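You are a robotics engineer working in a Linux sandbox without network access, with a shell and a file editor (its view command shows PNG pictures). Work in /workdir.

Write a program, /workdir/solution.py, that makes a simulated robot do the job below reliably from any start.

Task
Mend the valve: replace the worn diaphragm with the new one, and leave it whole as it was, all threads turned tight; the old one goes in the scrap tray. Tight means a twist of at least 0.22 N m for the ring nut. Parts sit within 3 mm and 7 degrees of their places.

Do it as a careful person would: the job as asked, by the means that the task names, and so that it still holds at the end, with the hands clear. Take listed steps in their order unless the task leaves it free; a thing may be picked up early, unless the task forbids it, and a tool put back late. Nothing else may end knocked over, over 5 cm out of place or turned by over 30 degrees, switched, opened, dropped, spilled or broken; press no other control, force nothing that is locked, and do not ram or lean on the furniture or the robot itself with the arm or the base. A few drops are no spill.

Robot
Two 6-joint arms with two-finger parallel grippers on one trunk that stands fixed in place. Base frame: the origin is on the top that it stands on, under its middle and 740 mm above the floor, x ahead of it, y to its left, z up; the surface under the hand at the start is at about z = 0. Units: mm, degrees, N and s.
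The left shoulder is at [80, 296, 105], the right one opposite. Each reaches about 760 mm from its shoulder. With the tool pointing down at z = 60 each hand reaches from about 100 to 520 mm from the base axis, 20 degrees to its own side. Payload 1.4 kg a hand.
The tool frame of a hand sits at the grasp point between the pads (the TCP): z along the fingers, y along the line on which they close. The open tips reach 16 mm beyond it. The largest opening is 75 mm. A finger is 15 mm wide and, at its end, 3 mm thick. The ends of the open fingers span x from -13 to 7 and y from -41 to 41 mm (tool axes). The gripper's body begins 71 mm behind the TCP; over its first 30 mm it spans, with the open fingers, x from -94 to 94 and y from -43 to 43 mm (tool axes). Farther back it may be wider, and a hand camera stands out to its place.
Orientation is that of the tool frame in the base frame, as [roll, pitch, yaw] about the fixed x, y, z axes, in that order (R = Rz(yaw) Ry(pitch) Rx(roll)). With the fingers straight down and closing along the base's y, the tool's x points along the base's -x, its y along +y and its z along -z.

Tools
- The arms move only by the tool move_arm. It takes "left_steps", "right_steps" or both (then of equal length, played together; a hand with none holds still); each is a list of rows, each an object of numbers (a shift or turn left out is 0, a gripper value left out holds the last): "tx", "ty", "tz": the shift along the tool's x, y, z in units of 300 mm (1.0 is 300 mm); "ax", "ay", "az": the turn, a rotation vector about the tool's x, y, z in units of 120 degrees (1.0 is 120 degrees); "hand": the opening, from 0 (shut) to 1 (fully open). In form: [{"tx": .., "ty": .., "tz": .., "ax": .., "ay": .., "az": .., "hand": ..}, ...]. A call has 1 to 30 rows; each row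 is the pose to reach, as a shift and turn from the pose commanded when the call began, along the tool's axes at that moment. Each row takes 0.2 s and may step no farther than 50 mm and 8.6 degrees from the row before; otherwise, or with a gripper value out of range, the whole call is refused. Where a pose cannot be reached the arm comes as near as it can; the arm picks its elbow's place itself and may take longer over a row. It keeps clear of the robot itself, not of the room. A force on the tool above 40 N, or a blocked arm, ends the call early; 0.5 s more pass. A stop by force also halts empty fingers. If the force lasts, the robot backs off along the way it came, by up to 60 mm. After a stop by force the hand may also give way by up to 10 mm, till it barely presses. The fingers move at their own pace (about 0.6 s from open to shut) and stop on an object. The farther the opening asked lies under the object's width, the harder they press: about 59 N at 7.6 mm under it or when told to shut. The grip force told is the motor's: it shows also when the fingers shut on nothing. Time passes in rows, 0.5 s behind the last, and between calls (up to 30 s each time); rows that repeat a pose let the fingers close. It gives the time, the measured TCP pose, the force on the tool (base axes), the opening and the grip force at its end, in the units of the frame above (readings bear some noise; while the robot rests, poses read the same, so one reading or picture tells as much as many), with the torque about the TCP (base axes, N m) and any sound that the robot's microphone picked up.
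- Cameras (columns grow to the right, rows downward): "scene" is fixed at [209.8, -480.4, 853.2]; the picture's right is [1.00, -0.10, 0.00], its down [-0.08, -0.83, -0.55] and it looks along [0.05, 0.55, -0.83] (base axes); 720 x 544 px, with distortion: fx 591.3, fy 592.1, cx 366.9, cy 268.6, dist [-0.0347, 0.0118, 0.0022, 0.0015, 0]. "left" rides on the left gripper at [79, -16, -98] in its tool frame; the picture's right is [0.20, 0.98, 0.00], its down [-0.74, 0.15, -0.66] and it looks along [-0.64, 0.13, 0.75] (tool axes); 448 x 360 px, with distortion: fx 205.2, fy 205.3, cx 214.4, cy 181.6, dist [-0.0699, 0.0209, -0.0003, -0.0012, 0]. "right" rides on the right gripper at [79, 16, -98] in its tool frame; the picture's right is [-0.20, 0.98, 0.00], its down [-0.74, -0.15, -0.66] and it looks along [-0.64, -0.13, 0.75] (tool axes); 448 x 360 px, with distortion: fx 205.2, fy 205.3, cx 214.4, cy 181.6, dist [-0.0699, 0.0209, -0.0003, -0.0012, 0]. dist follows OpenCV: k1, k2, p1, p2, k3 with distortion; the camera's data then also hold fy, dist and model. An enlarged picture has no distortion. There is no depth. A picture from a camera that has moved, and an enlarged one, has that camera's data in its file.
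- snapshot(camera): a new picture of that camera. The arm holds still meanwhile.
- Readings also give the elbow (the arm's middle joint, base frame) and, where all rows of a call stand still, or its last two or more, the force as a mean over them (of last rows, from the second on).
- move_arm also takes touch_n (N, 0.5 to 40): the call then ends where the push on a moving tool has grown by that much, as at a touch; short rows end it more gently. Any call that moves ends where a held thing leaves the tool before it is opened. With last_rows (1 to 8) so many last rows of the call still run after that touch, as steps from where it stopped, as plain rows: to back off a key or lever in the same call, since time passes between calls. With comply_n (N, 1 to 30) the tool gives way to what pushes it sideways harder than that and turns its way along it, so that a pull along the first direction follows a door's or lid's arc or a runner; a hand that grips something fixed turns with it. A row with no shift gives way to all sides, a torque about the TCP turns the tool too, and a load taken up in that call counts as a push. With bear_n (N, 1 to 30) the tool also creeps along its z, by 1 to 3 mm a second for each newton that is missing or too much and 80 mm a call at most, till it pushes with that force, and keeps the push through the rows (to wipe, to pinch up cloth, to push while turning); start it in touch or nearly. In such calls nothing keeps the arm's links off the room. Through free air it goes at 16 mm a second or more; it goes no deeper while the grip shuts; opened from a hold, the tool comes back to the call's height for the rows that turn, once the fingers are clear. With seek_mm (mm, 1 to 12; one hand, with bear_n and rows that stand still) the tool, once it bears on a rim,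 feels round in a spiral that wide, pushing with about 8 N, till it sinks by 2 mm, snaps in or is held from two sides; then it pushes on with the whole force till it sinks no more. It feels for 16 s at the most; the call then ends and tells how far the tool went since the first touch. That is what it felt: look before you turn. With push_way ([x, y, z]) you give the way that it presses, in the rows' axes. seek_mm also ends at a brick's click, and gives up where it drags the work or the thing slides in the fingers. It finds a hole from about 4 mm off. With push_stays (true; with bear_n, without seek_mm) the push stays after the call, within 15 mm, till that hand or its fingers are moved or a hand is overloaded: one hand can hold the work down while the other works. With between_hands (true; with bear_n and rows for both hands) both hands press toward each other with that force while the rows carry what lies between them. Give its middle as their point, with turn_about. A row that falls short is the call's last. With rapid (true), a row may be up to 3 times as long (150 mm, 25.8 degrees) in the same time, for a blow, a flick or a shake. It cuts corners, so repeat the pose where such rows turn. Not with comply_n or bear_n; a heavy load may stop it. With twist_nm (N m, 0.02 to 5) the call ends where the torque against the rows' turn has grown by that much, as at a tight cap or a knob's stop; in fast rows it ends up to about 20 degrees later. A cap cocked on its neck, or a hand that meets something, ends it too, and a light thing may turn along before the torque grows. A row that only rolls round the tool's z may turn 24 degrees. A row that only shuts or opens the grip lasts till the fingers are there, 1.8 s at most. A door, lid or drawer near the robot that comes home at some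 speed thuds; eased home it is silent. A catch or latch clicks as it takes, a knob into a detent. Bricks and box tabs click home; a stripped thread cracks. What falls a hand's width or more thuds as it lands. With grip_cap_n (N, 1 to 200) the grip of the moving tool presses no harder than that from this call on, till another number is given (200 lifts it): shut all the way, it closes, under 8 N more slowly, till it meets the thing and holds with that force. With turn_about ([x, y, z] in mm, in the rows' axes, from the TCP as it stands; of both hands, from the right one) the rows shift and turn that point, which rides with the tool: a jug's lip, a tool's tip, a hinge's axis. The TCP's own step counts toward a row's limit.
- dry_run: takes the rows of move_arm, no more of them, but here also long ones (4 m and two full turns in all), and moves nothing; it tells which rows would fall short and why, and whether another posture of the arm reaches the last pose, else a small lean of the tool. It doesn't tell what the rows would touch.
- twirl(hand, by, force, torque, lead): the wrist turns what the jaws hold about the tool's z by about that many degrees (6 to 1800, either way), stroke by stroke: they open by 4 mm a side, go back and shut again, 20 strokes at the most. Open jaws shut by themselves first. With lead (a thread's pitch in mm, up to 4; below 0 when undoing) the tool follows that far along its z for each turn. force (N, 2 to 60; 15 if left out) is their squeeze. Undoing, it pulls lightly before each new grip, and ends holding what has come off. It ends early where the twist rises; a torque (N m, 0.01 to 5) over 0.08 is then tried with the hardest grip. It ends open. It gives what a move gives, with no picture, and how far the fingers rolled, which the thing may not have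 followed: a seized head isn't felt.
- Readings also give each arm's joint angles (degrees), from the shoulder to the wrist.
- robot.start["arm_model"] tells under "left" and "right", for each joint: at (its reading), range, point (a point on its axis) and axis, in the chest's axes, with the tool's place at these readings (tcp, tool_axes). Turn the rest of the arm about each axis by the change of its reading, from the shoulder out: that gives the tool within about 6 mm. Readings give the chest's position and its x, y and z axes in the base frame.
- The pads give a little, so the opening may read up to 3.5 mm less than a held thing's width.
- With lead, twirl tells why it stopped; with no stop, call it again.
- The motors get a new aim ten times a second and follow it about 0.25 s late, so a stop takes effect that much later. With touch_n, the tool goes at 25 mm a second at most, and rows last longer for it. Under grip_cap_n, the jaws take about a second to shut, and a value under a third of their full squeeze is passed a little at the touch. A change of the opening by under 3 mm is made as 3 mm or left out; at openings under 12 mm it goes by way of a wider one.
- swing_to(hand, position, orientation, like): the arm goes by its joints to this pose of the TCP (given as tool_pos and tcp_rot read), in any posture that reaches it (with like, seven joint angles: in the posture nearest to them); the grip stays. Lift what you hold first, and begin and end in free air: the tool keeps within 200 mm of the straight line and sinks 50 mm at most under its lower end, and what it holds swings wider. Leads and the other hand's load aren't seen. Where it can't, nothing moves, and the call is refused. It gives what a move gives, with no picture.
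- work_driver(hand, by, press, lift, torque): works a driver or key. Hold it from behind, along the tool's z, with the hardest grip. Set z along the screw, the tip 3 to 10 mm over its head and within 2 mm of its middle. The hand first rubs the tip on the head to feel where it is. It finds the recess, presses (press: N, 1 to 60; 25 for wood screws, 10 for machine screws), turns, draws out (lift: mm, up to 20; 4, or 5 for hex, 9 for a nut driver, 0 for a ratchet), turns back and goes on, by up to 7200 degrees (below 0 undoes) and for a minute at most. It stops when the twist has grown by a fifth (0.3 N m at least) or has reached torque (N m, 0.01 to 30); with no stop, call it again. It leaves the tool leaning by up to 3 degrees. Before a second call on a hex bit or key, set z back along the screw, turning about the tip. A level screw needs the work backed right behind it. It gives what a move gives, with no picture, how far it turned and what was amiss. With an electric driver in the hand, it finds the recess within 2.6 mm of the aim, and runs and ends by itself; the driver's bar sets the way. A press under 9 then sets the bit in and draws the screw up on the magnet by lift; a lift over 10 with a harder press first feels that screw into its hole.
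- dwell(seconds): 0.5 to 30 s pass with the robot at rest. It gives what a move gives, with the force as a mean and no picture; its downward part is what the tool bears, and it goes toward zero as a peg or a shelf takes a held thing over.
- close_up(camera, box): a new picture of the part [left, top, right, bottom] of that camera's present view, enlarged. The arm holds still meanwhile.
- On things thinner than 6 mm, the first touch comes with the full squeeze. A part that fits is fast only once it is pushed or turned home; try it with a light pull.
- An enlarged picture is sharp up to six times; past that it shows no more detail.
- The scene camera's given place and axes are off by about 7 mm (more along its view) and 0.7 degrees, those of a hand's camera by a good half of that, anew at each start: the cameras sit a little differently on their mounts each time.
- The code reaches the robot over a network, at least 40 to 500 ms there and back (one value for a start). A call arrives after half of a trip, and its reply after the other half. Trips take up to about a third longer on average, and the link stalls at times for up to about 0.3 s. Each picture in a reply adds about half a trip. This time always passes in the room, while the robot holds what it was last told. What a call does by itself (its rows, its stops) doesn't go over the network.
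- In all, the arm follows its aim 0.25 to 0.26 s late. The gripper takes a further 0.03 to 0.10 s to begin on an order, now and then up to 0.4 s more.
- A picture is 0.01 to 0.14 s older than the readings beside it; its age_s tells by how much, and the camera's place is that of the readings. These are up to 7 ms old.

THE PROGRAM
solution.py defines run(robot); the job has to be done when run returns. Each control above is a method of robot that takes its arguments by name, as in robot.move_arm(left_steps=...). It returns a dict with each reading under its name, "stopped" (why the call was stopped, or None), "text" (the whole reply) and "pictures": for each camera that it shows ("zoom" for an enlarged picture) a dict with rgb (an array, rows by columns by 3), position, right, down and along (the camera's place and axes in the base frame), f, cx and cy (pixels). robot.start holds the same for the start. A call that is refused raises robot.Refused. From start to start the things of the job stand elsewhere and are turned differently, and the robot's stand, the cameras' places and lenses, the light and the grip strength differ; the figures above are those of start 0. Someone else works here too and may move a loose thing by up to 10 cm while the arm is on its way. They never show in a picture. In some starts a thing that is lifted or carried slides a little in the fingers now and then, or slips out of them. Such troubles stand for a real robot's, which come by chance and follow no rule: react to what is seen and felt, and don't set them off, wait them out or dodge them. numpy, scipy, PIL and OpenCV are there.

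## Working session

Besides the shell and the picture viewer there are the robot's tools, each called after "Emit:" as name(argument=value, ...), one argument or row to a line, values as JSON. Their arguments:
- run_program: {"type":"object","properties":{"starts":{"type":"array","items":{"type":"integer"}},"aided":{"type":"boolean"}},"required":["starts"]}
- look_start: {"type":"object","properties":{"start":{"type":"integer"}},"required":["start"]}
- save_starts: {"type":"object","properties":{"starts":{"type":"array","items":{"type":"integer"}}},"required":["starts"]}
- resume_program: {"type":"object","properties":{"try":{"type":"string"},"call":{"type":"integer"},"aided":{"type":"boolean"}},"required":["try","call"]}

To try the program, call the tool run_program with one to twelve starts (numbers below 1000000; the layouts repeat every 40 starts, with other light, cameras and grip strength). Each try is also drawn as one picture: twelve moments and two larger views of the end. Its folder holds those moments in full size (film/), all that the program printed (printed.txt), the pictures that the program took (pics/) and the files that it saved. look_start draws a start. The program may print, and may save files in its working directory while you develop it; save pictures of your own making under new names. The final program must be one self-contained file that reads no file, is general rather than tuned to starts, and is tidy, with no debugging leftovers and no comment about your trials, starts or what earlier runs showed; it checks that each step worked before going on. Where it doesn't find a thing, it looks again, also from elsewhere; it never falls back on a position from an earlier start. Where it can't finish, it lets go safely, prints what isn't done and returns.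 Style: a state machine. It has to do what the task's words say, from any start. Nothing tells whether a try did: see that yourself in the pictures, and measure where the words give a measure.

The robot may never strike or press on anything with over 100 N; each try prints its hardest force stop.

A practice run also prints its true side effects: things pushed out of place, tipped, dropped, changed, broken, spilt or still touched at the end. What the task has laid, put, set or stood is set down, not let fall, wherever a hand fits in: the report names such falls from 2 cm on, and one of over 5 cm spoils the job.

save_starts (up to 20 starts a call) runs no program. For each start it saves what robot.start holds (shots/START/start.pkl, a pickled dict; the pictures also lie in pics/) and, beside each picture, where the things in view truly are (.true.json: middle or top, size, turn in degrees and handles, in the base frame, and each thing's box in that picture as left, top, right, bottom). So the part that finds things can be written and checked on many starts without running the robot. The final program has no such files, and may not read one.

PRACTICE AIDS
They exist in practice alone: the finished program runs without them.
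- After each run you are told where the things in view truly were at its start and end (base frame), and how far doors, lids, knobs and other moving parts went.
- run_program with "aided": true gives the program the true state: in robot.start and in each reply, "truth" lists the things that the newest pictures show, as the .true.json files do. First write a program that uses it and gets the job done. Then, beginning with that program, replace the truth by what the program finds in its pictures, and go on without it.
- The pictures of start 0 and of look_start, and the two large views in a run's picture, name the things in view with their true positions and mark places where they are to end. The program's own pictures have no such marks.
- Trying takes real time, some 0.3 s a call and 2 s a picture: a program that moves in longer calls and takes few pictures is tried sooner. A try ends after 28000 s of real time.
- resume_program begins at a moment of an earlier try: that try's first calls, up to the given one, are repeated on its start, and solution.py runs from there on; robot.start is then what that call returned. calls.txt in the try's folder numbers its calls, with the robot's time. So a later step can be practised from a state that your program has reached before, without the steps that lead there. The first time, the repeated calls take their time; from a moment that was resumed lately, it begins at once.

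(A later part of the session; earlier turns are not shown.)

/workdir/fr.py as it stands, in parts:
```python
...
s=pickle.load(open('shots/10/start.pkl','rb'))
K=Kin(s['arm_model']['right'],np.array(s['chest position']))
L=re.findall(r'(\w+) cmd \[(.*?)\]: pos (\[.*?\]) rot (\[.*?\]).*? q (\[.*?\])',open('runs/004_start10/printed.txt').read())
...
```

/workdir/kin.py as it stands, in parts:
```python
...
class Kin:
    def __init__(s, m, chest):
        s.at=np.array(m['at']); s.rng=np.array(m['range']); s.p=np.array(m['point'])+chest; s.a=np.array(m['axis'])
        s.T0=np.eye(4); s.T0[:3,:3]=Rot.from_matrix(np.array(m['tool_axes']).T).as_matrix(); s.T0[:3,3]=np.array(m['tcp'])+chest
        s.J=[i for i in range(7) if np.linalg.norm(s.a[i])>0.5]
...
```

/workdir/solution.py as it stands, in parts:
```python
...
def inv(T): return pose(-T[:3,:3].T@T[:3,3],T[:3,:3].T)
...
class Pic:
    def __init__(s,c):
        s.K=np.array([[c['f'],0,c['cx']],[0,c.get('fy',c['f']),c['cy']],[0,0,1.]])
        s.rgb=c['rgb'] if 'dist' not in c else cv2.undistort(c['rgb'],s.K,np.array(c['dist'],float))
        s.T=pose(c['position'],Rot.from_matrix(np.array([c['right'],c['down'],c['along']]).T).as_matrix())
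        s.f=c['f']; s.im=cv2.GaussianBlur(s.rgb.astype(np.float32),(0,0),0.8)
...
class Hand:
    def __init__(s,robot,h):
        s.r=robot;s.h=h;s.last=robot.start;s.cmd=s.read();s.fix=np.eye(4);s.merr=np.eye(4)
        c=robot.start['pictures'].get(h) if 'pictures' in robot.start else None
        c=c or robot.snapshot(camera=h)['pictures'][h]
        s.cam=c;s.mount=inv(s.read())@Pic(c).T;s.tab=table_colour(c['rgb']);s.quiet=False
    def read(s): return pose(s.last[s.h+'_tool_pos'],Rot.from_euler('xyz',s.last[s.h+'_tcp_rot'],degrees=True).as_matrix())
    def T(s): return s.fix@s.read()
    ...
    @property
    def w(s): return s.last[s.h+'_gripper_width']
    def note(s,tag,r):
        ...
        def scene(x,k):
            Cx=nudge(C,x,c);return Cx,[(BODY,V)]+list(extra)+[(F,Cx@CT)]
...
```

View /workdir/view/m.png

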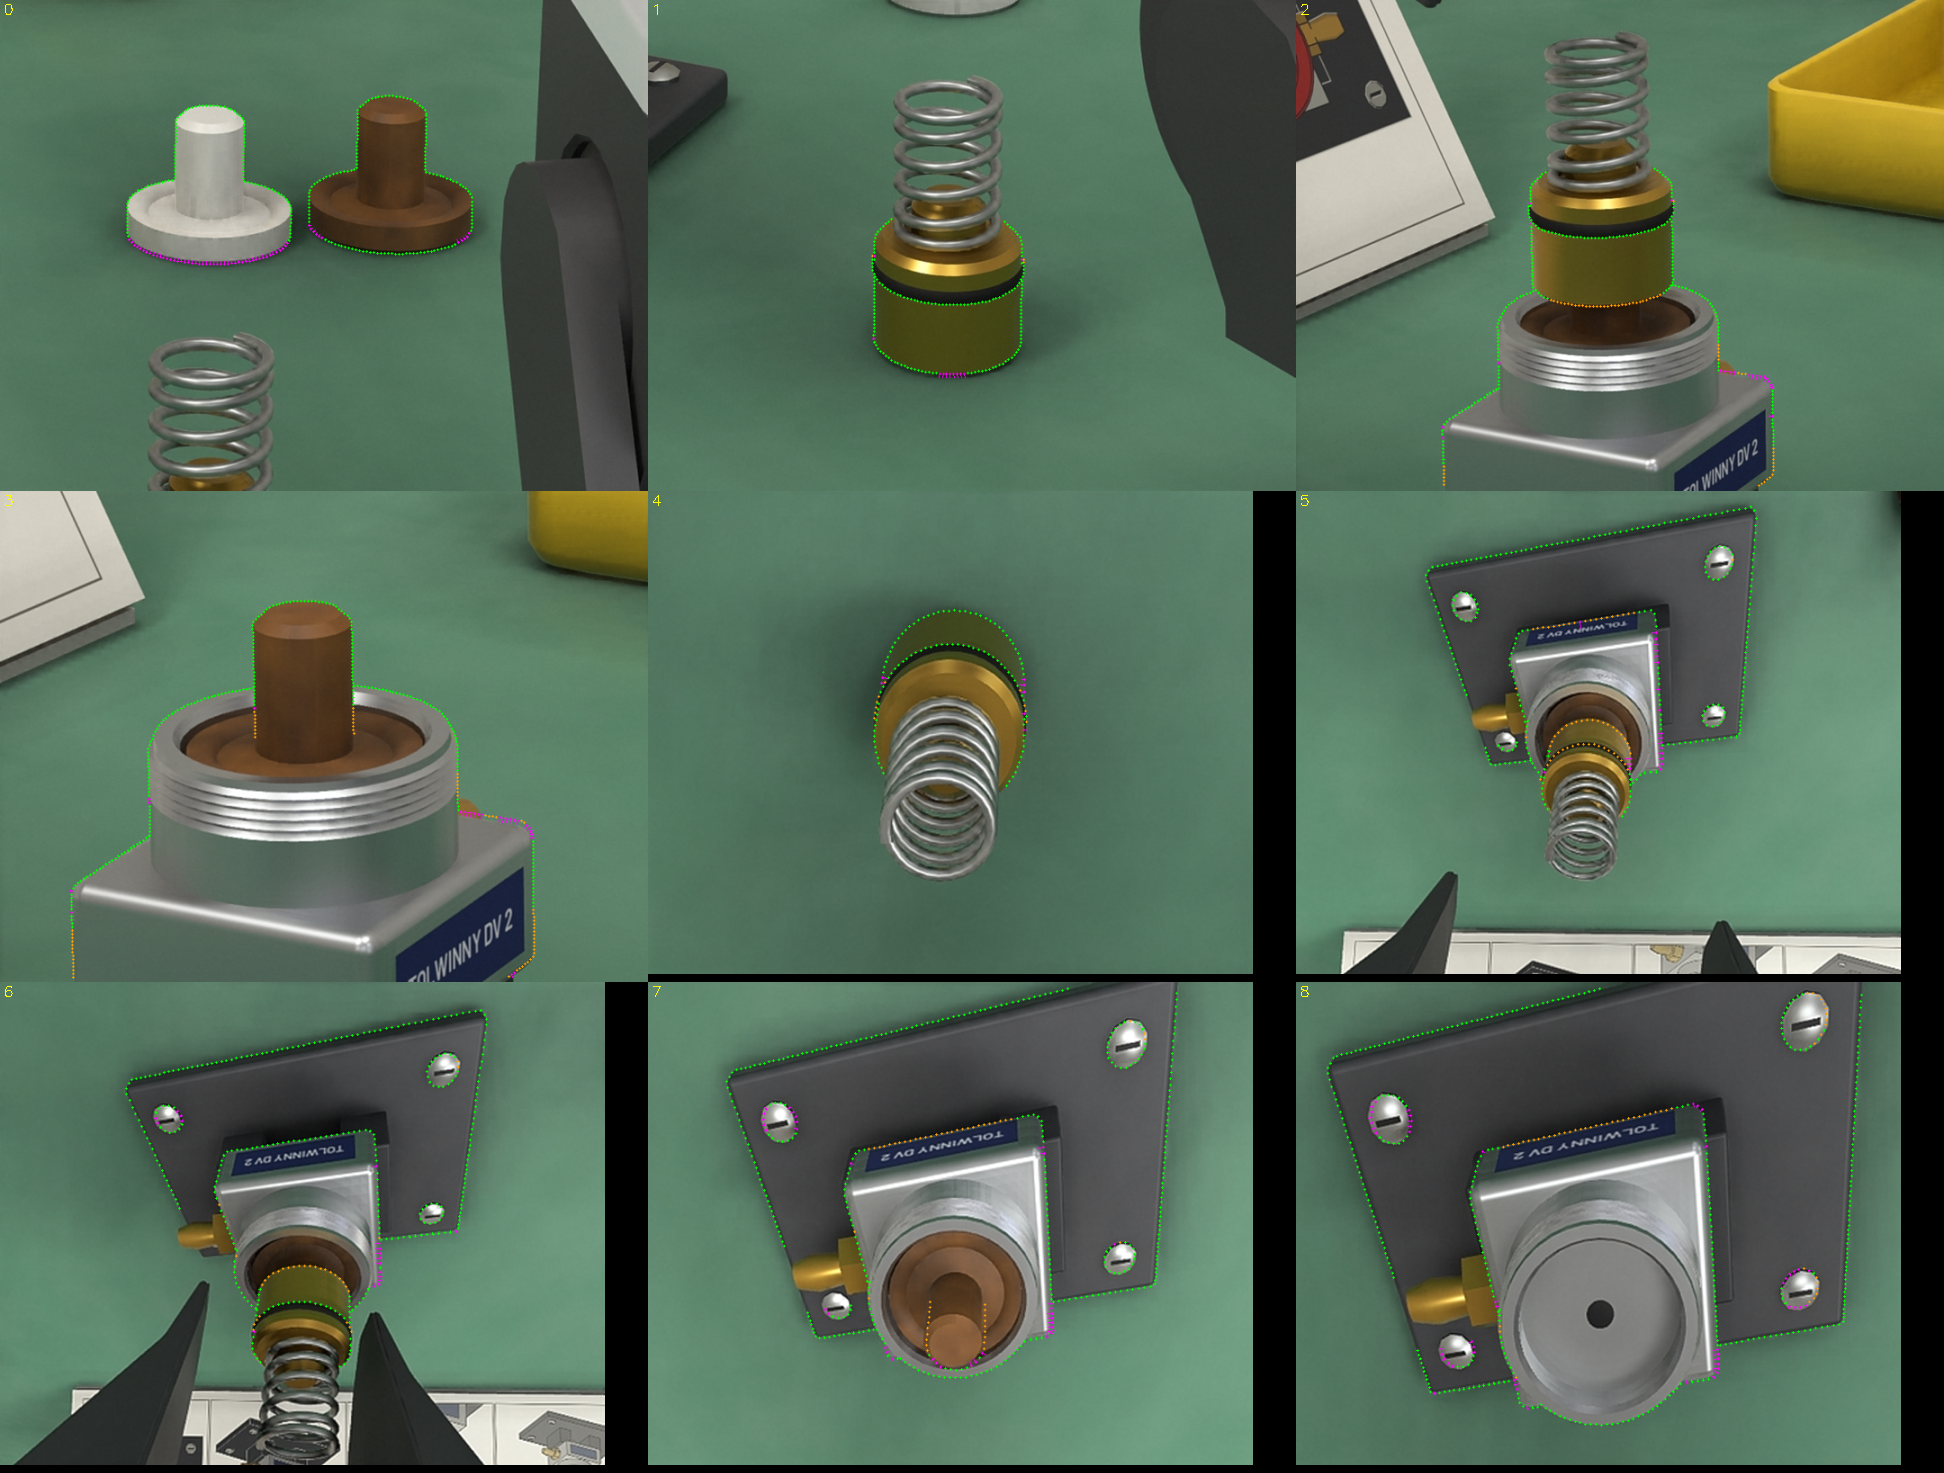

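```bash
mkdir -p /workdir/src && cd /workdir/src && cat > a_geometry.py <<'E'
"""Mend the dosing valve: swap its worn diaphragm for the new one.

From the body up the valve holds the diaphragm, the piston with its spring, the air cylinder
and the ring nut. The arm nearest to it undoes the nut, stands the parts on the mat, lays the
worn diaphragm in the scrap tray, builds the valve up on the new one and tightens the nut.
All places come from pictures. Lengths are in mm, angles in degrees, poses are 4 x 4 matrices.
"""
from collections import namedtuple
from dataclasses import dataclass
from enum import Enum, auto
from itertools import product

import cv2
import numpy as np
from scipy.spatial import ConvexHull
from scipy.spatial.transform import Rotation


class Trouble(Exception):
    """A step did not come out as it should."""


# ---------------------------------------------------------------------------------- poses

def pose(place=(0, 0, 0), turn=(0, 0, 0)):
    """The pose with this position and rotation vector."""
    result = np.eye(4)
    result[:3, :3] = Rotation.from_rotvec(turn, degrees=True).as_matrix()
    result[:3, 3] = place
    return result


def inverse(frame):
    return np.linalg.inv(frame)


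def apply(frame, points):
    return np.asarray(points) @ frame[:3, :3].T + frame[:3, 3]


def nudge(frame, step, about=None):
    """The frame shifted by step[:3] and turned by step[3:] about a point, by default its origin."""
    about = frame[:3, 3] if about is None else about
    return pose(about + step[:3], step[3:]) @ pose(-about) @ frame


def gap(start, end):
    """The step that nudges start onto end."""
    turn = Rotation.from_matrix(end[:3, :3] @ start[:3, :3].T).as_rotvec(degrees=True)
    return np.r_[end[:3, 3] - start[:3, 3], turn]


def raised(frame, height):
    return pose((0, 0, height)) @ frame


def length(vector):
    return float(np.linalg.norm(vector))


def bearing(vector):
    return float(np.degrees(np.arctan2(vector[1], vector[0])))


def tilt(frame):
    """The angle between the frame's z and the vertical."""
    return float(np.degrees(np.arccos(np.clip(frame[2, 2], -1, 1))))


def tool_pose(place, heading, lean=0):
    """The tool with its fingers down, leaning by so much toward the heading."""
    return pose(place, (0, 0, heading)) @ pose(turn=(0, 180 - lean, 0))


# --------------------------------------------------------------------------------- shapes

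# A convex solid. One that is not traced only hides others: its own outline is not looked for.
Solid = namedtuple("Solid", "corners planes colour traced")


def solid(corners, colour, traced=True):
    corners = np.array(corners, float)
    planes = np.unique(ConvexHull(corners).equations.round(5), axis=0)
    return Solid(corners, planes, colour, traced)


def lathe(profile, colour, at=(0, 0), sides=40, traced=True):
    """A round solid from its profile of (radius, height)."""
    angles = np.arange(sides) * 2 * np.pi / sides
    corners = [(at[0] + r * np.cos(a), at[1] + r * np.sin(a), z) for r, z in profile for a in angles]
    return solid(corners, colour, traced)


def block(half_x, half_y, bottom, top, colour, bevel=0.6, at=(0, 0), traced=True):
    corners = [(at[0] + i * (half_x - a), at[1] + j * (half_y - b), z + k * c)
               for i, j, (z, k) in product((-1, 1), (-1, 1), ((bottom, 1), (top, -1)))
               for a, b, c in bevel * (1 - np.eye(3))]
    return solid(corners, colour, traced)


def placed(shape, frame):
    """A shape, which is a list of solids, moved to a pose."""
    back = inverse(frame)
    return [s._replace(corners=apply(frame, s.corners), planes=s.planes @ back) for s in shape]


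def corners_of(shape):
    return np.vstack([s.corners for s in shape if s.traced])


def finger_shape(opening):
    """The fingers and the gripper's body in the tool frame."""
    shape = [block(45, 52, -85, -66, "dark", at=(-30, 0), traced=False)]
    cuts = [(-3.65, 5.95, 0.2, 2.55, 16), (-5, 7, 0, 2.95, 15), (-15.1, 7, 0, 4.8, 3.9),
            (-30.4, 7.1, 1, 7.9, -13), (-65, 8, 2, 24, -50), (-70, 8, 2, 24, -66)]
    for side, (first, last, traced) in product((-1, 1), ((0, 3, True), (2, 4, True), (3, 6, False))):
        corners = [(x, side * (opening / 2 + y), z) for x0, x1, y0, y1, z in cuts[first:last]
                   for x in (x0, x1) for y in (y0, y1)]
        shape.append(solid(corners, "dark", traced))
    return shape


def diaphragm_shape(colour):
    return [lathe([(17, 0.6), (17, 6)], colour), lathe([(7, 6), (7, 24.4), (5.4, 26)], colour)]


BODY = ([block(40, 60, -0.5, 8, "dark"), block(25, 25, 30, 52, "steel", 1.2),
         lathe([(22, 52), (22, 62)], "steel")]
        + [block(17.5, 7.5, 8, 30, "dark", at=(0, y)) for y in (-22.5, 22.5)]
        + [block(7, 12, 33, 48, "brass", at=(0, -37), traced=False)]
        + [lathe([(4.8, 8), (4.8, 8.8), (2.9, 10.4)], "steel", at, 16)
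           for at in product((-28, 28), (-48, 48))])
COLLAR = [lathe([(22, 62), (22, 68), (21, 70)], "steel")]
PISTON = [lathe([(13.5, 0), (14, 0.5), (14, 20.2), (12.3, 22)], "brass"),
          lathe([(14.02, 14.2), (14.4, 14.9), (14.4, 16.5), (14.02, 17.2)], "dark")]
SPRING = [lathe([(10.5, 0), (10.5, 28)], "steel", traced=False)]
CYLINDER = [lathe([(18.4, 9), (18.4, 60.5), (15, 64.5)], "blue"),
            lathe([(5.9, 64.5), (5.9, 72.5), (5, 74)], "steel")]
NUT = [lathe([(26.4, 0), (27, 0.6), (27, 17.4), (26.4, 18)], "red")]
TRAY = [block(60, 50, 0, 32, "brass", 2)]
E
cat > b_vision.py <<'E'


# --------------------------------------------------------------------------------- vision

# Mean and spread of log(red / green), log(blue / green) and log brightness, balanced on the mat.
COLOURS = {
    "mat": ((-0.31, -0.236, -0.1), (0.05, 0.04, 0.35)),
    "dark": ((0.0, -0.05, -0.75), (0.07, 0.07, 0.4)),
    "steel": ((-0.03, -0.06, 0.15), (0.08, 0.06, 0.4)),
    "white": ((0.04, -0.08, 0.62), (0.04, 0.04, 0.2)),
    "red": ((1.1, -0.2, -0.6), (0.3, 0.2, 0.5)),
    "blue": ((-0.62, 0.54, -0.55), (0.25, 0.15, 0.5)),
    "brown": ((0.4, -0.53, -0.55), (0.07, 0.12, 0.3)),
    "brass": ((0.15, -1.1, -0.2), (0.15, 0.35, 0.5)),
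}
COLOUR_INDEX = {name: index for index, name in enumerate(COLOURS)}

# Points on a shape's visible outline, with the colours expected inside and outside of it.
Outline = namedtuple("Outline", "points pixels normals inside outside")


def intrinsics(shot):
    return np.array([[shot["f"], 0, shot["cx"]], [0, shot.get("fy", shot["f"]), shot["cy"]], [0, 0, 1.0]])


def camera_pose(shot):
    axes = np.array([shot["right"], shot["down"], shot["along"]]).T
    return pose(shot["position"], Rotation.from_matrix(axes).as_rotvec(degrees=True))


def white_balance(shot):
    """The colour that grey has in this camera, judged by the green mat."""
    rgb = shot["rgb"][::3, ::3].reshape(-1, 3) + 1.0
    green = (rgb[:, 1] > 1.15 * rgb[:, 0]) & (rgb[:, 1] > 1.1 * rgb[:, 2]) & (rgb[:, 1] > 30)
    return np.median(rgb[green] if green.any() else rgb, axis=0) / (0.73, 1, 0.79)


class Picture:
    """A picture without distortion, taken from a known pose."""

    def __init__(self, shot, place, grey):
        self.matrix, self.place, self.grey = intrinsics(shot), place, grey
        rgb = shot["rgb"]
        if "dist" in shot:
            rgb = cv2.undistort(rgb, self.matrix, np.array(shot["dist"], float))
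        self.raw = rgb  #DEV
        self.rgb = cv2.GaussianBlur(rgb.astype(np.float32), (0, 0), 0.8)
        odds = self.odds(self.rgb)
        self.shares = odds / odds.sum(axis=0)

    def odds(self, rgb):
        """How likely each colour class is to give these pixels, the likeliest being 1."""
        logs = np.log((rgb + 2) / self.grey.astype(np.float32))
        traits = np.stack([logs[..., 0] - logs[..., 1], logs[..., 2] - logs[..., 1],
                           np.log(np.exp(logs).mean(axis=-1) / 0.84)], axis=-1)
        odds = np.array([(1 + (((traits - np.float32(mean)) / np.float32(spread)) ** 2).sum(axis=-1) / 4) ** -3.5
                         / np.float32(np.prod(spread)) for mean, spread in COLOURS.values()])
        return odds / odds.max(axis=0)

    def project(self, points):
        seen = apply(inverse(self.place), points) @ self.matrix.T
        return seen[..., :2] / np.maximum(seen[..., 2:], 1e-3)

    def rays(self, pixels):
        rays = np.c_[pixels, np.ones(len(pixels))] @ np.linalg.inv(self.matrix).T @ self.place[:3, :3].T
        return rays / np.linalg.norm(rays, axis=1, keepdims=True)

    def scale(self, point):
        """Pixels to the millimetre at this point."""
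        return self.matrix[0, 0] / max(apply(inverse(self.place), point)[2], 1)

    def within(self, pixels, border=0):
        return ((pixels >= border) & (pixels < np.array(self.rgb.shape[1::-1]) - 1 - border)).all(axis=-1)

    def share(self, colour, pixels):
        """How surely these pixels have the colour, given by its index; 0 outside the picture."""
        shown = self.within(pixels)
        column, row = np.moveaxis(np.where(shown[..., None], pixels, 0).round().astype(int), -1, 0)
        return self.shares[colour, row, column] * shown


def first_hits(picture, shape, pixels):
    """For each pixel the solid that it shows, or -1, and the distance to it."""
    origin, rays = picture.place[:3, 3], picture.rays(pixels)
    distances = []
    for piece in shape:
        slope = rays @ piece.planes[:, :3].T
        cut = -(piece.planes[:, :3] @ origin + piece.planes[:, 3]) / np.where(abs(slope) < 1e-9, 1e-9, slope)
        near = np.where(slope < 0, cut, -np.inf).max(axis=1)
        far = np.where(slope >= 0, cut, np.inf).min(axis=1)
        distances.append(np.where((near < far) & (near > 0), near, np.inf))
    nearest = np.min(distances, axis=0)
    return np.where(np.isfinite(nearest), np.argmin(distances, axis=0), -1), nearest


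def outline(picture, shape, others=(), spacing=4):
    """The shape's outline as the picture should show it among the other solids."""
    samples = [np.empty((0, 6))]
    for index, piece in enumerate(shape):
        if not piece.traced or apply(inverse(picture.place), piece.corners)[:, 2].min() < 5:
            continue
        pixels = picture.project(piece.corners)
        start = cv2.convexHull(pixels.astype(np.float32), returnPoints=False)[:, 0]
        end = np.roll(start, -1)
        edges = pixels[end] - pixels[start]
        sizes = np.linalg.norm(edges, axis=1)
        marks = np.r_[0, np.cumsum(sizes)]
        along = np.arange(spacing / 2, min(marks[-1], 5000), spacing)
        edge = np.searchsorted(marks, along) - 1
        part = ((along - marks[edge]) / sizes[edge])[:, None]
        points = piece.corners[start[edge]] * (1 - part) + piece.corners[end[edge]] * part
        normals = edges[edge, ::-1] * (1, -1) / sizes[edge, None]
        normals *= np.sign(((picture.project(points) - pixels.mean(axis=0)) * normals).sum(axis=1))[:, None]
        samples.append(np.c_[points, normals, np.full(len(edge), index)])
    samples = np.vstack(samples)
    samples = samples[picture.within(picture.project(samples[:, :3]), 4)]
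    points, normals, owner = samples[:, :3], samples[:, 3:5], samples[:, 5]
    pixels, solids = picture.project(points), list(shape) + list(others)
    colours = np.array([COLOUR_INDEX[s.colour] for s in solids] + [COLOUR_INDEX["mat"]])
    inner, _ = first_hits(picture, solids, pixels - 1.5 * normals)
    outer, behind = first_hits(picture, solids, pixels + 2.5 * normals)
    distance = np.linalg.norm(points - picture.place[:3, 3], axis=1)
    shown = (inner == owner) & (behind > distance - 1.5) & (colours[inner] != colours[outer])
    return Outline(points[shown], pixels[shown], normals[shown], colours[inner[shown]], colours[outer[shown]])


def edge_offsets(picture, line, reach):
    """How far along its normal each outline point finds its edge, and how clear that edge is."""
    band = int(np.clip(reach / 2, 3, 8))
    steps = np.arange(-reach - band, reach + band + 1)
    rows = np.arange(len(line.pixels))
    profile = 0
    for side in (-1.5, 0, 1.5):
        middles = line.pixels + side * line.normals[:, ::-1] * (-1, 1)
        spots = (middles[:, None] + steps[None, :, None] * line.normals[:, None]).astype(np.float32)
        profile = profile + cv2.remap(picture.rgb, spots, None, cv2.INTER_LINEAR,
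                                      borderMode=cv2.BORDER_REPLICATE) / 3
    odds = picture.odds(profile)
    inside, outside = odds[line.inside, rows], odds[line.outside, rows]
    is_in = np.sqrt(inside * inside / (inside + outside))
    is_out = outside / (inside + outside) * np.maximum(outside, 0.7 * (1 - inside))
    sum_in, sum_out = (np.pad(np.cumsum(p, axis=1), ((0, 0), (1, 0))) for p in (is_in, is_out))
    at = np.arange(band, len(steps) - band)
    clarity = (sum_in[:, at] - sum_in[:, at - band]) * (sum_out[:, at + band + 1] - sum_out[:, at + 1]) / band ** 2
    slope = np.pad(np.linalg.norm(profile[:, 2:] - profile[:, :-2], axis=2), ((0, 0), (1, 1)))
    best = (clarity * np.sqrt(slope[:, at] + 0.5) * np.exp(-0.5 * (steps[at] / (1.2 * reach)) ** 2)).argmax(axis=1)
    peak = at[best]
    for _ in range(2):
        climb = np.stack([slope[rows, peak + d] for d in (0, -1, 1)]).argmax(axis=0)
        peak = peak + climb.choose([0, -1, 1])
    before, top, after = (slope[rows, peak + d] for d in (-1, 0, 1))
    fraction = np.clip(0.5 * (before - after) / np.minimum(before - 2 * top + after, -1e-6), -0.5, 0.5)
    return steps[peak] + fraction, clarity[rows, best]


def best_slide(picture, line, span):
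    """The shift in pixels that best lays the outline on the picture's colours."""
    grid = np.linspace(-span, span, 31)
    slides = np.stack(np.meshgrid(grid, grid), axis=-1).reshape(-1, 1, 2)
    depth = max(3, span / 15) * line.normals
    inner, outer = line.pixels - depth + slides, line.pixels + depth + slides
    score = picture.share(line.inside, inner) * (
        1 + picture.share(line.outside, outer) - picture.share(line.inside, outer))
    return slides[score.mean(axis=1).argmax(), 0]


def locate(picture, shape, guess, spread, others=(), span=0):
    """Fit a shape to the picture: its pose, and the share of its outline that was found.

    The spread tells how far the guess may be off, along and about its own axes.
    With a span, in mm, the shape is first sought that far around the guess.
    """
    middle = corners_of(shape).mean(axis=0)
    firmness = np.diag(1 / np.square(spread))
    scale = picture.scale(apply(guess, middle))

    def frame(step):
        return guess @ nudge(np.eye(4), step, middle)

    def motion(step, points):
        own = apply(inverse(frame(step)), points)
        return np.stack([picture.project(apply(frame(step + 1e-3 * axis), own)) - picture.project(points)
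                         for axis in np.eye(6)], axis=-1) / 1e-3

    step = np.zeros(6)
    line = outline(picture, placed(shape, guess), others, 6)
    if span and len(line.points):
        moves = motion(step, apply(guess, middle[None]))[0]
        gain = np.square(spread)[:, None] * moves.T
        step = gain @ np.linalg.solve(moves @ gain + np.eye(2), best_slide(picture, line, span * scale))
    for reach in (4, 3, 2, 1.2, 0.8, 0.6):
        reach = int(np.clip(reach * scale, 3, 30))
        line = outline(picture, placed(shape, frame(step)), others)
        if len(line.points) < 12:
            return guess, 0.0
        offsets, clarity = edge_offsets(picture, line, reach)
        slopes = np.einsum("ni,nij->nj", line.normals, motion(step, line.points))
        change = np.zeros(6)
        for round_ in range(12):
            misses, slack = offsets - slopes @ change, max(0.8, reach * 0.7 ** round_)
            weights = (clarity > 0.25) * clarity / (1 + (misses / slack) ** 2) ** 2 / (2 * max(1, slack)) ** 2
            change = np.linalg.solve(firmness + (slopes.T * weights) @ slopes,
                                     (slopes.T * weights) @ offsets - firmness @ step)
        step = step + change
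    dev_fit(picture, line, offsets, clarity, misses, step, firmness + (slopes.T * weights) @ slopes)  #DEV
    return frame(step), float(np.mean((clarity > 0.25) & (abs(misses) < 1.5)))


class Camera:
    def __init__(self, robot, name):
        self.robot, self.name = robot, name
        self.lens = robot.start["pictures"][name]
        self.grey = white_balance(self.lens)
        self.place = camera_pose(self.lens)

    def snapshot(self):
        shot = self.robot.snapshot(camera=self.name)["pictures"][self.name]
        return Picture(shot, self.place, self.grey)

    def close_up(self, points, margin):
        """An enlarged picture of the points and so many mm around them; None if they are out of view."""
        seen = apply(inverse(self.place), points)
        if seen[:, 2].min() < 10:
            return None
        pixels = cv2.projectPoints(seen, np.zeros(3), np.zeros(3), intrinsics(self.lens),
                                   np.array(self.lens["dist"], float))[0][:, 0]
        border = margin * self.lens["f"] / seen[:, 2].mean()
        low = np.maximum(pixels.min(axis=0) - border, 0)
        high = np.minimum(pixels.max(axis=0) + border, self.lens["rgb"].shape[1::-1])
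        if (high - low).min() < 16:
            return None
        box = [int(round(edge)) for edge in (*low, *high)]
        return Picture(self.robot.close_up(camera=self.name, box=box)["pictures"]["zoom"], self.place, self.grey)
E
cat > c_arm.py <<'E'


# ----------------------------------------------------------------------------------- arms

FULL_OPENING = 75


class Arm:
    """One arm with its camera. Poses given to it are true ones; error maps its readings to those."""

    def __init__(self, robot, side):
        self.robot, self.side, self.reading = robot, side, robot.start
        model = robot.start["arm_model"][side]
        chest = np.array(robot.start["chest position"])
        turning = [i for i, axis in enumerate(model["axis"]) if length(axis) > 0.5]
        self.axes = np.array(model["axis"], float)[turning]
        self.axes /= np.linalg.norm(self.axes, axis=1, keepdims=True)
        self.pivots = np.array(model["point"])[turning] + chest
        self.limits = (np.array(model["range"]) - np.array(model["at"])[:, None])[turning]
        self.rest = pose(np.array(model["tcp"]) + chest,
                         Rotation.from_matrix(np.array(model["tool_axes"]).T).as_rotvec(degrees=True))
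        self.base = self.pivots[0, :2]
        self.aim = self.read()
        self.error = np.zeros(6)
        self.eye = Camera(robot, side)
        self.mount = inverse(self.read()) @ self.eye.place

    # ---- what the readings tell

    def read(self):
        turn = Rotation.from_euler("xyz", self.reading[self.side + "_tcp_rot"], degrees=True)
        return pose(self.reading[self.side + "_tool_pos"], turn.as_rotvec(degrees=True))

    @property
    def opening(self):
        return self.reading[self.side + "_gripper_width"]

    @property
    def twist(self):
        return self.reading[self.side + "_torque"][2]

    def heading(self, place):
        return bearing(np.asarray(place)[:2] - self.base)

    def plane(self, frame):
        """Turns a step from the axes of the arm's plane, in which the error is kept, to the base's."""
        return np.kron(np.eye(2), pose(turn=(0, 0, self.heading(frame[:3, 3])))[:3, :3])

    @property
    def tool(self):
        read = self.read()
        return nudge(read, self.plane(read) @ self.error)

    @tool.setter
    def tool(self, true):
        read = self.read()
        self.error = self.plane(read).T @ gap(read, true)

    def as_read(self, frame):
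        return nudge(frame, -self.plane(frame) @ self.error)

    @property
    def camera(self):
        self.eye.place = self.tool @ self.mount
        return self.eye

    def fingers(self):
        return placed(finger_shape(self.opening), self.tool)

    def calibrate(self):
        """Find how the camera truly sits, by the finger tips that it sees."""
        shape = finger_shape(self.opening)
        picture = self.camera.close_up(apply(self.tool, corners_of(shape)), 7)
        found, score = locate(picture, shape, self.tool, (4, 4, 4, 0.3, 0.3, 0.3), span=7)
        if score > 0.5:
            self.mount = inverse(found) @ self.tool @ self.mount
        return score > 0.5

    # ---- kinematics

    def room(self, frame):
        """Degrees left to the nearest joint limit at this pose; negative if it is out of reach."""
        goal, weights = self.as_read(frame), np.array([1, 1, 1, 3.5, 3.5, 3.5])
        angles = np.zeros(len(self.axes))
        angles[0] = (self.heading(goal[:3, 3]) - self.heading(self.rest[:3, 3])) * self.axes[0, 2]
        for _ in range(25):
            chain, axes, pivots = np.eye(4), [], []
            for axis, pivot, angle in zip(self.axes, self.pivots, angles):
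                axes.append(chain[:3, :3] @ axis)
                pivots.append(apply(chain, pivot))
                chain = chain @ nudge(np.eye(4), np.r_[0, 0, 0, axis * angle], pivot)
            tool = chain @ self.rest
            miss = gap(tool, goal) * weights
            if length(miss) < 0.5:
                return float(np.minimum(angles - self.limits[:, 0], self.limits[:, 1] - angles).min())
            slopes = np.c_[np.radians(np.cross(axes, tool[:3, 3] - pivots)), axes].T * weights[:, None]
            change = np.linalg.solve(slopes.T @ slopes + 0.01 * np.eye(len(angles)), slopes.T @ miss)
            angles += change * min(1, 30 / abs(change).max())
        return -90.0

    # ---- motion

    def row(self, aim, opening=None):
        step = gap(np.eye(4), inverse(self.aim) @ aim) / (300, 300, 300, 120, 120, 120)
        row = dict(zip(("tx", "ty", "tz", "ax", "ay", "az"), map(float, step)))
        return row if opening is None else {**row, "hand": min(opening / FULL_OPENING, 1.0)}

    def send(self, rows, aim, **options):
        """Play rows that end at the aim. The arm may fall short, so the aim is kept near the reading."""
        self.reading = self.robot.move_arm(**{self.side + "_steps": rows}, **options)
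        lag = gap(self.read(), aim)
        dev_move(self, rows, options, lag)  #DEV
        lag *= np.repeat([3 / max(3, length(lag[:3])), 1 / max(1, length(lag[3:]))], 3)
        self.aim = nudge(self.read(), lag)
        return self.reading["stopped"]

    def steer(self, aims, pace=40, opening=None, **options):
        """Move through the aims at so many mm a row. Returns why the arm was stopped, if it was."""
        path, last = [], self.aim
        for aim in aims:
            step = gap(last, aim)
            count = max(1, int(np.ceil(max(length(step[:3]) / pace, length(step[3:]) / 7))))
            path += [nudge(last, step * (k + 1) / count) for k in range(count)]
            last = aim
        for first in range(0, len(path), 24):
            part = path[first:first + 24]
            stopped = self.send([self.row(aim, opening) for aim in part], part[-1], **options)
            if stopped or length(gap(self.read(), part[-1])[:3]) > 25:
                return stopped or "fell short"
        return None

    def go(self, *frames, **options):
        """Move through poses in free air."""
        stopped = self.steer([self.as_read(frame) for frame in frames], **options)
        if stopped:
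            raise Trouble(f"the {self.side} arm was stopped: {stopped}")

    def shift(self, step, **options):
        """Move the aim by a step, so that the joints' lag stays as it is."""
        return self.steer([nudge(self.aim, np.asarray(step, float))], **options)

    def settle(self, frame, tolerance=0.7, tries=5):
        """Work off the lag of the joints until the tool is at the pose."""
        for _ in range(tries):
            miss = gap(self.tool, frame)
            if length(miss[:3] * (1, 1, 0.5)) < tolerance and length(miss[3:5]) < 1.2 * tolerance:
                return
            stopped = self.shift(miss)
            if stopped:
                raise Trouble(f"the {self.side} arm was stopped: {stopped}")

    def grip(self, force):
        self.send([self.row(self.aim, 0)], self.aim, grip_cap_n=force)

    def open(self, opening):
        self.send([self.row(self.aim, opening)], self.aim)
E
cat > z_dev.py <<'E'


# ------------------------------------------------------------------------------ development
import json, pickle, base64, time, sys
np.set_printoptions(suppress=True, precision=2, linewidth=220)
DEV = dict(fit=0, call=0, truth={}, draw=True, tag="")


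def dev_fit(picture, line, offsets, clarity, misses, step, H):
    DEV["fit"] += 1
    good = (clarity > 0.25) & (abs(misses) < 1.5)
    who = sys._getframe(2).f_code.co_name
    print("     fit", DEV["fit"], who, DEV["tag"], "n", len(good), "inl %.2f" % good.mean(), "x", step, "sd", np.sqrt(np.diag(np.linalg.inv(H))))
    if DEV["draw"]:
        im = picture.raw[:, :, ::-1].copy()
        for u, g, c in zip(line.pixels, good, clarity):
            cv2.circle(im, tuple(np.round(u).astype(int)), 1, (0, 255, 0) if g else (255, 0, 255) if c > 0.25 else (0, 160, 255), -1)
        cv2.imwrite("fit%03d_%s.jpg" % (DEV["fit"], who), im, [1, 88])


STANDARD = ("time:", "chest") + tuple(s + k for s in ("left", "right") for k in ("_tool_pos", "_tcp_rot", "_ft_force", "_torque", "_gripper_width", "_finger_force", "_joint angles", "_elbow", " joints allow"))


def dev_move(arm, rows, options, lag):
    r, h = arm.reading, arm.side
    f = sys._getframe(2)
    names = []
    while f and len(names) < 3 and f.f_code.co_name != "run":
        if f.f_code.co_name not in ("steer", "send"):
            names.append(f.f_code.co_name)
        f = f.f_back
    extra = [l for l in r["text"].split("\n") if l and not l.startswith(STANDARD)]
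    print("#%d [%.0f] %s %s n%d %s: at %s lag %s F %s M %s w %s g %s" % (DEV["call"], r["time"], h[0], "<".join(names), len(rows), options or "", arm.tool[:3, 3].round(1), lag.round(1), r[h + "_ft_force"], r[h + "_torque"], r[h + "_gripper_width"], r[h + "_finger_force"]), ("STOP " + r["stopped"]) if r["stopped"] else "", extra or "")


class DevRobot:
    def __init__(self, robot):
        self.robot, self.Refused = robot, robot.Refused
        self.start = dict(robot.start)
        if len(self.start.get("pictures") or {}) < 3:
            self.start["pictures"] = {c: self.snapshot(camera=c)["pictures"][c] for c in ("scene", "left", "right")}

    def __getattr__(self, name):
        def call(**kw):
            r = getattr(self.robot, name)(**kw)
            DEV["call"] += 1
            for t in r.get("truth") or []:
                if "centre" in t:
                    now = (t["centre"], t["tilt"])
                    if DEV["truth"].get(t["name"]) != now:
                        print("        TRUTH", t["name"], now, t["yaw"])
                    DEV["truth"][t["name"]] = now
            return r
        return call
E
cd .. && cat > build.py <<'E'
import sys,glob,re
def build(parts,dev=True,out='/workdir/solution.py',extra=''):
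    s=''.join(open('/workdir/src/'+p).read() for p in parts)
    if dev: s+=open('/workdir/src/z_dev.py').read()+extra
    else: s=''.join(l for l in s.splitlines(True) if '#DEV' not in l)
    open(out,'w').write(s);compile(s,out,'exec')
E
cat > exp1.py <<'E'

def run(robot):
    DEV['call']=176
    robot=DevRobot(robot)
    a=Arm(robot,'left');scene=Camera(robot,'scene');V=pose((310,200,0));a.calibrate()
    def sight(inside=(),others=(),top=70,spread=(6,6,6,2,2,2),span=0):
        shape=BODY+COLLAR+list(inside)
        p=a.camera.close_up(apply(V,corners_of(shape)),8+span)
        T,sc=locate(p,shape,V,spread,a.fingers()+list(others),span)
        a.tool=V@inverse(T)@a.tool;print('     error',a.error)
    def look(shape,T,spread,span=0,others=()):
        p=a.camera.close_up(apply(T,corners_of(shape)),6+span)
        T,sc=locate(p,shape,T,spread,a.fingers()+list(others),span);print('     seen',T[:3,3],'tilt %.1f'%tilt(T));return T
    def scn(c,r,z0,z1): scene.close_up(np.array([[c[0]+i*r,c[1]+j*r,z] for i in(-1,1) for j in(-1,1) for z in(z0,z1)]),5)
    def transfer(shape,xy,gz,op,seat,entries,inside,top,roll=0,side=()):
        P=pose((*xy,0),(0,0,a.heading(xy)+roll))
        G=lambda P: P@tool_pose((-3,0,gz),0,15)
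        a.go(raised(G(P),top-gz),raised(G(P),45),opening=op)
        P=look(shape,P,(10,10,5,1,1,.01),8,side)
        a.go(raised(G(P),12));a.settle(raised(G(P),12),1.5,2)
        P=look(shape,P,(3,3,3,1,1,.01),0,side)
        a.shift(gap(a.tool,G(P)));a.settle(G(P),1,3)
        P=look(shape,P,(2,2,2,1,1,.01),0,side)
        a.grip(25);hold=inverse(a.tool)@P
        a.go(raised(G(P),25),pace=10)
        hold=inverse(a.tool)@look(shape,a.tool@hold,(2,1,2,1,2,.01));print('hold',hold[:3,3])
        S=pose((310,200,0),(0,0,a.heading(V[:3,3])))
        at=lambda z: raised(S,z)@inverse(hold)
        a.go(raised(G(P),top-gz),raised(G(S),top-gz),at(entries[0]+10),pace=25)
        for e in entries:
            sight(inside,placed(shape,a.tool@hold))
            hold=inverse(a.tool)@look(shape,a.tool@hold,(2,1,2,1,2,.01),0,placed(BODY+COLLAR+list(inside),V));print('hold',hold[:3,3])
            a.shift(gap(a.tool,at(e+4)),pace=6);a.settle(at(e+4))
            sight(inside,placed(shape,a.tool@hold),spread=(2,2,2,.5,.5,.5));a.settle(at(e+4))
            print('part at',(a.tool@hold)[:3,3]);scn(V[:3,3],28,55,e+40)
        a.shift(gap(a.tool,at(seat-6)),pace=3,touch_n=6)
        print('part at',(a.tool@hold)[:3,3]);scn(V[:3,3],28,55,seat+60)
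        look(shape,a.tool@hold,(2,1,2,1,2,.01),0,placed(BODY+COLLAR+list(inside),V))
        a.open(op);a.shift((0,0,25,0,0,0),pace=8);sight(inside)
        look(shape,raised(S,seat),(2,2,2,3,3,.01),0,placed(BODY+COLLAR+list(inside),V));scn(V[:3,3],28,55,seat+60)
        a.go(raised(G(S),top-gz))
    sight(span=10)
    W=diaphragm_shape('white');PI=PISTON+placed(SPRING,pose((0,0,22)))
    transfer(W,(252,59),26,34,62,[70],[],130,side=placed(diaphragm_shape('brown'),pose((220,38,0))))
    for roll in(0,30,60,90):
        for z in(60,20):
            T=tool_pose((184,225,z),a.heading((184,225))+roll,5)
            print(roll,z,a.room(T),robot.dry_run(left_steps=[a.row(raised(T,100)),a.row(T)])['text'])
    for lean in(0,15):
      for roll in(0,45,90):
        for r in(100,120,140,160,180,200,220):
            out=[]
            for z in(20,80,140,190):
                T=tool_pose((60+r,300,z),roll,lean)
                t=robot.dry_run(left_steps=[a.row(tool_pose((330,300,max(z,120)),roll,lean)),a.row(T)])['text']
                out.append('%3.0f %s'%(a.room(T),t.replace('\n',' ')[:150]))
            print(lean,roll,r,*out,sep='\n     ')
E
python3 -c "
from build import build
build(['a_geometry.py','b_vision.py','c_arm.py'],extra=open('exp1.py').read())"
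```

```text
(no output)
```

Emit:
resume_program(
  try="011_start30",
  call=176,
  aided=true,
)

```text
start 30: the program ran to its end; ended at 397 s after 217 calls; force stops 0; side effects: none; picture: runs/012_start30/film.png
truly, at the start (base frame, mm): new diaphragm middle [251.0, 59.0, 13.0], turned 116.0 degrees; air cylinder middle [310.0, 200.0, 107.0], turned -90.0 degrees; ring nut middle [310.0, 200.0, 72.0], turned -90.0 degrees; scrap tray top [370.0, -130.0, 4.0], turned -90.0 degrees; scrap tray middle [370.0, -130.0, 16.0], turned -90.0 degrees; leaflet middle [584.0, 189.0, 133.0], turned -96.0 degrees
truly, at the end (base frame, mm): new diaphragm middle [310.0, 199.0, 75.0], turned 146.0 degrees; valve piston middle [184.0, 225.0, 15.0], turned -97.0 degrees; return spring middle [185.0, 224.0, 36.0], turned -95.0 degrees; air cylinder middle [264.0, 332.0, 37.0], turned -59.0 degrees; ring nut middle [265.0, 332.0, 9.0], turned 147.0 degrees; worn diaphragm middle [203.0, 75.0, 12.0], turned -157.0 degrees; scrap tray top [370.0, -130.0, 4.0], turned -90.0 degrees; scrap tray middle [370.0, -130.0, 16.0], turned -90.0 degrees; leaflet middle [584.0, 189.0, 133.0], turned -96.0 degrees
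s in reach
      17 every row is in reach
       5 every row is in reach
15
     90
     100
      22 left hand would fall short: row 2 (row 2: the arm would meet the robot's body; short by 12.0 mm and 0.0 degrees; no clear posture reaches the last pos
       9 every row is in reach
      -4 left hand would fall short: row 2 (row 2: joint 4 at its end (1 is at the shoulder); short by 48.0 mm and 0.0 degrees; no clear posture reaches the la
     -14 left hand would fall short: row 1, 2 (row 1: joint 4 at its end (1 is at the shoulder); short by 13.0 mm and 12.0 degrees; no clear posture reaches th
15
     90
     120
      25 every row is in reach
      12 every row is in reach
      -1 left hand would fall short: row 2 (row 2: joint 4 at its end (1 is at the shoulder); short by 25.0 mm and 0.0 degrees; no clear posture reaches the la
     -11 left hand would fall short: row 1, 2 (row 1: joint 4 at its end (1 is at the shoulder); short by 13.0 mm and 12.0 degrees; no clear posture reaches th
15
     90
     140
      28 every row is in reach
      14 every row is in reach
       1 left hand would fall short: row 2 (row 2: joint 4 at its end (1 is at the shoulder); short by 7.0 mm and 0.0 degrees; no clear posture reaches the las
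     -10 left hand would fall short: row 1, 2 (row 1: joint 4 at its end (1 is at the shoulder); short by 13.0 mm and 12.0 degrees; no clear posture reaches th
15
     90
     160
      29 every row is in reach
      16 every row is in reach
       3 every row is in reach
      -8 left hand would fall short: row 1, 2 (row 1: joint 4 at its end (1 is at the shoulder); short by 13.0 mm and 12.0 degrees; no clear posture reaches th
15
     90
     180
      29 every row is in reach
      18 every row is in reach
       4 every row is in reach
      -7 left hand would fall short: row 1, 2 (row 1: joint 4 at its end (1 is at the shoulder); short by 13.0 mm and 12.0 degrees; no clear posture reaches th
15
     90
     200
      29 every row is in reach
      19 every row is in reach
       5 every row is in reach
      -6 left hand would fall short: row 1, 2 (row 1: joint 4 at its end (1 is at the shoulder); short by 13.0 mm and 12.0 degrees; no clear posture reaches th
15
     90
     220
      29 every row is in reach
      20 every row is in reach
       6 every row is in reach
      -5 left hand would fall short: row 1, 2 (row 1: joint 4 at its end (1 is at the shoulder); short by 13.0 mm and 12.0 degrees; no clear posture reaches th
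```

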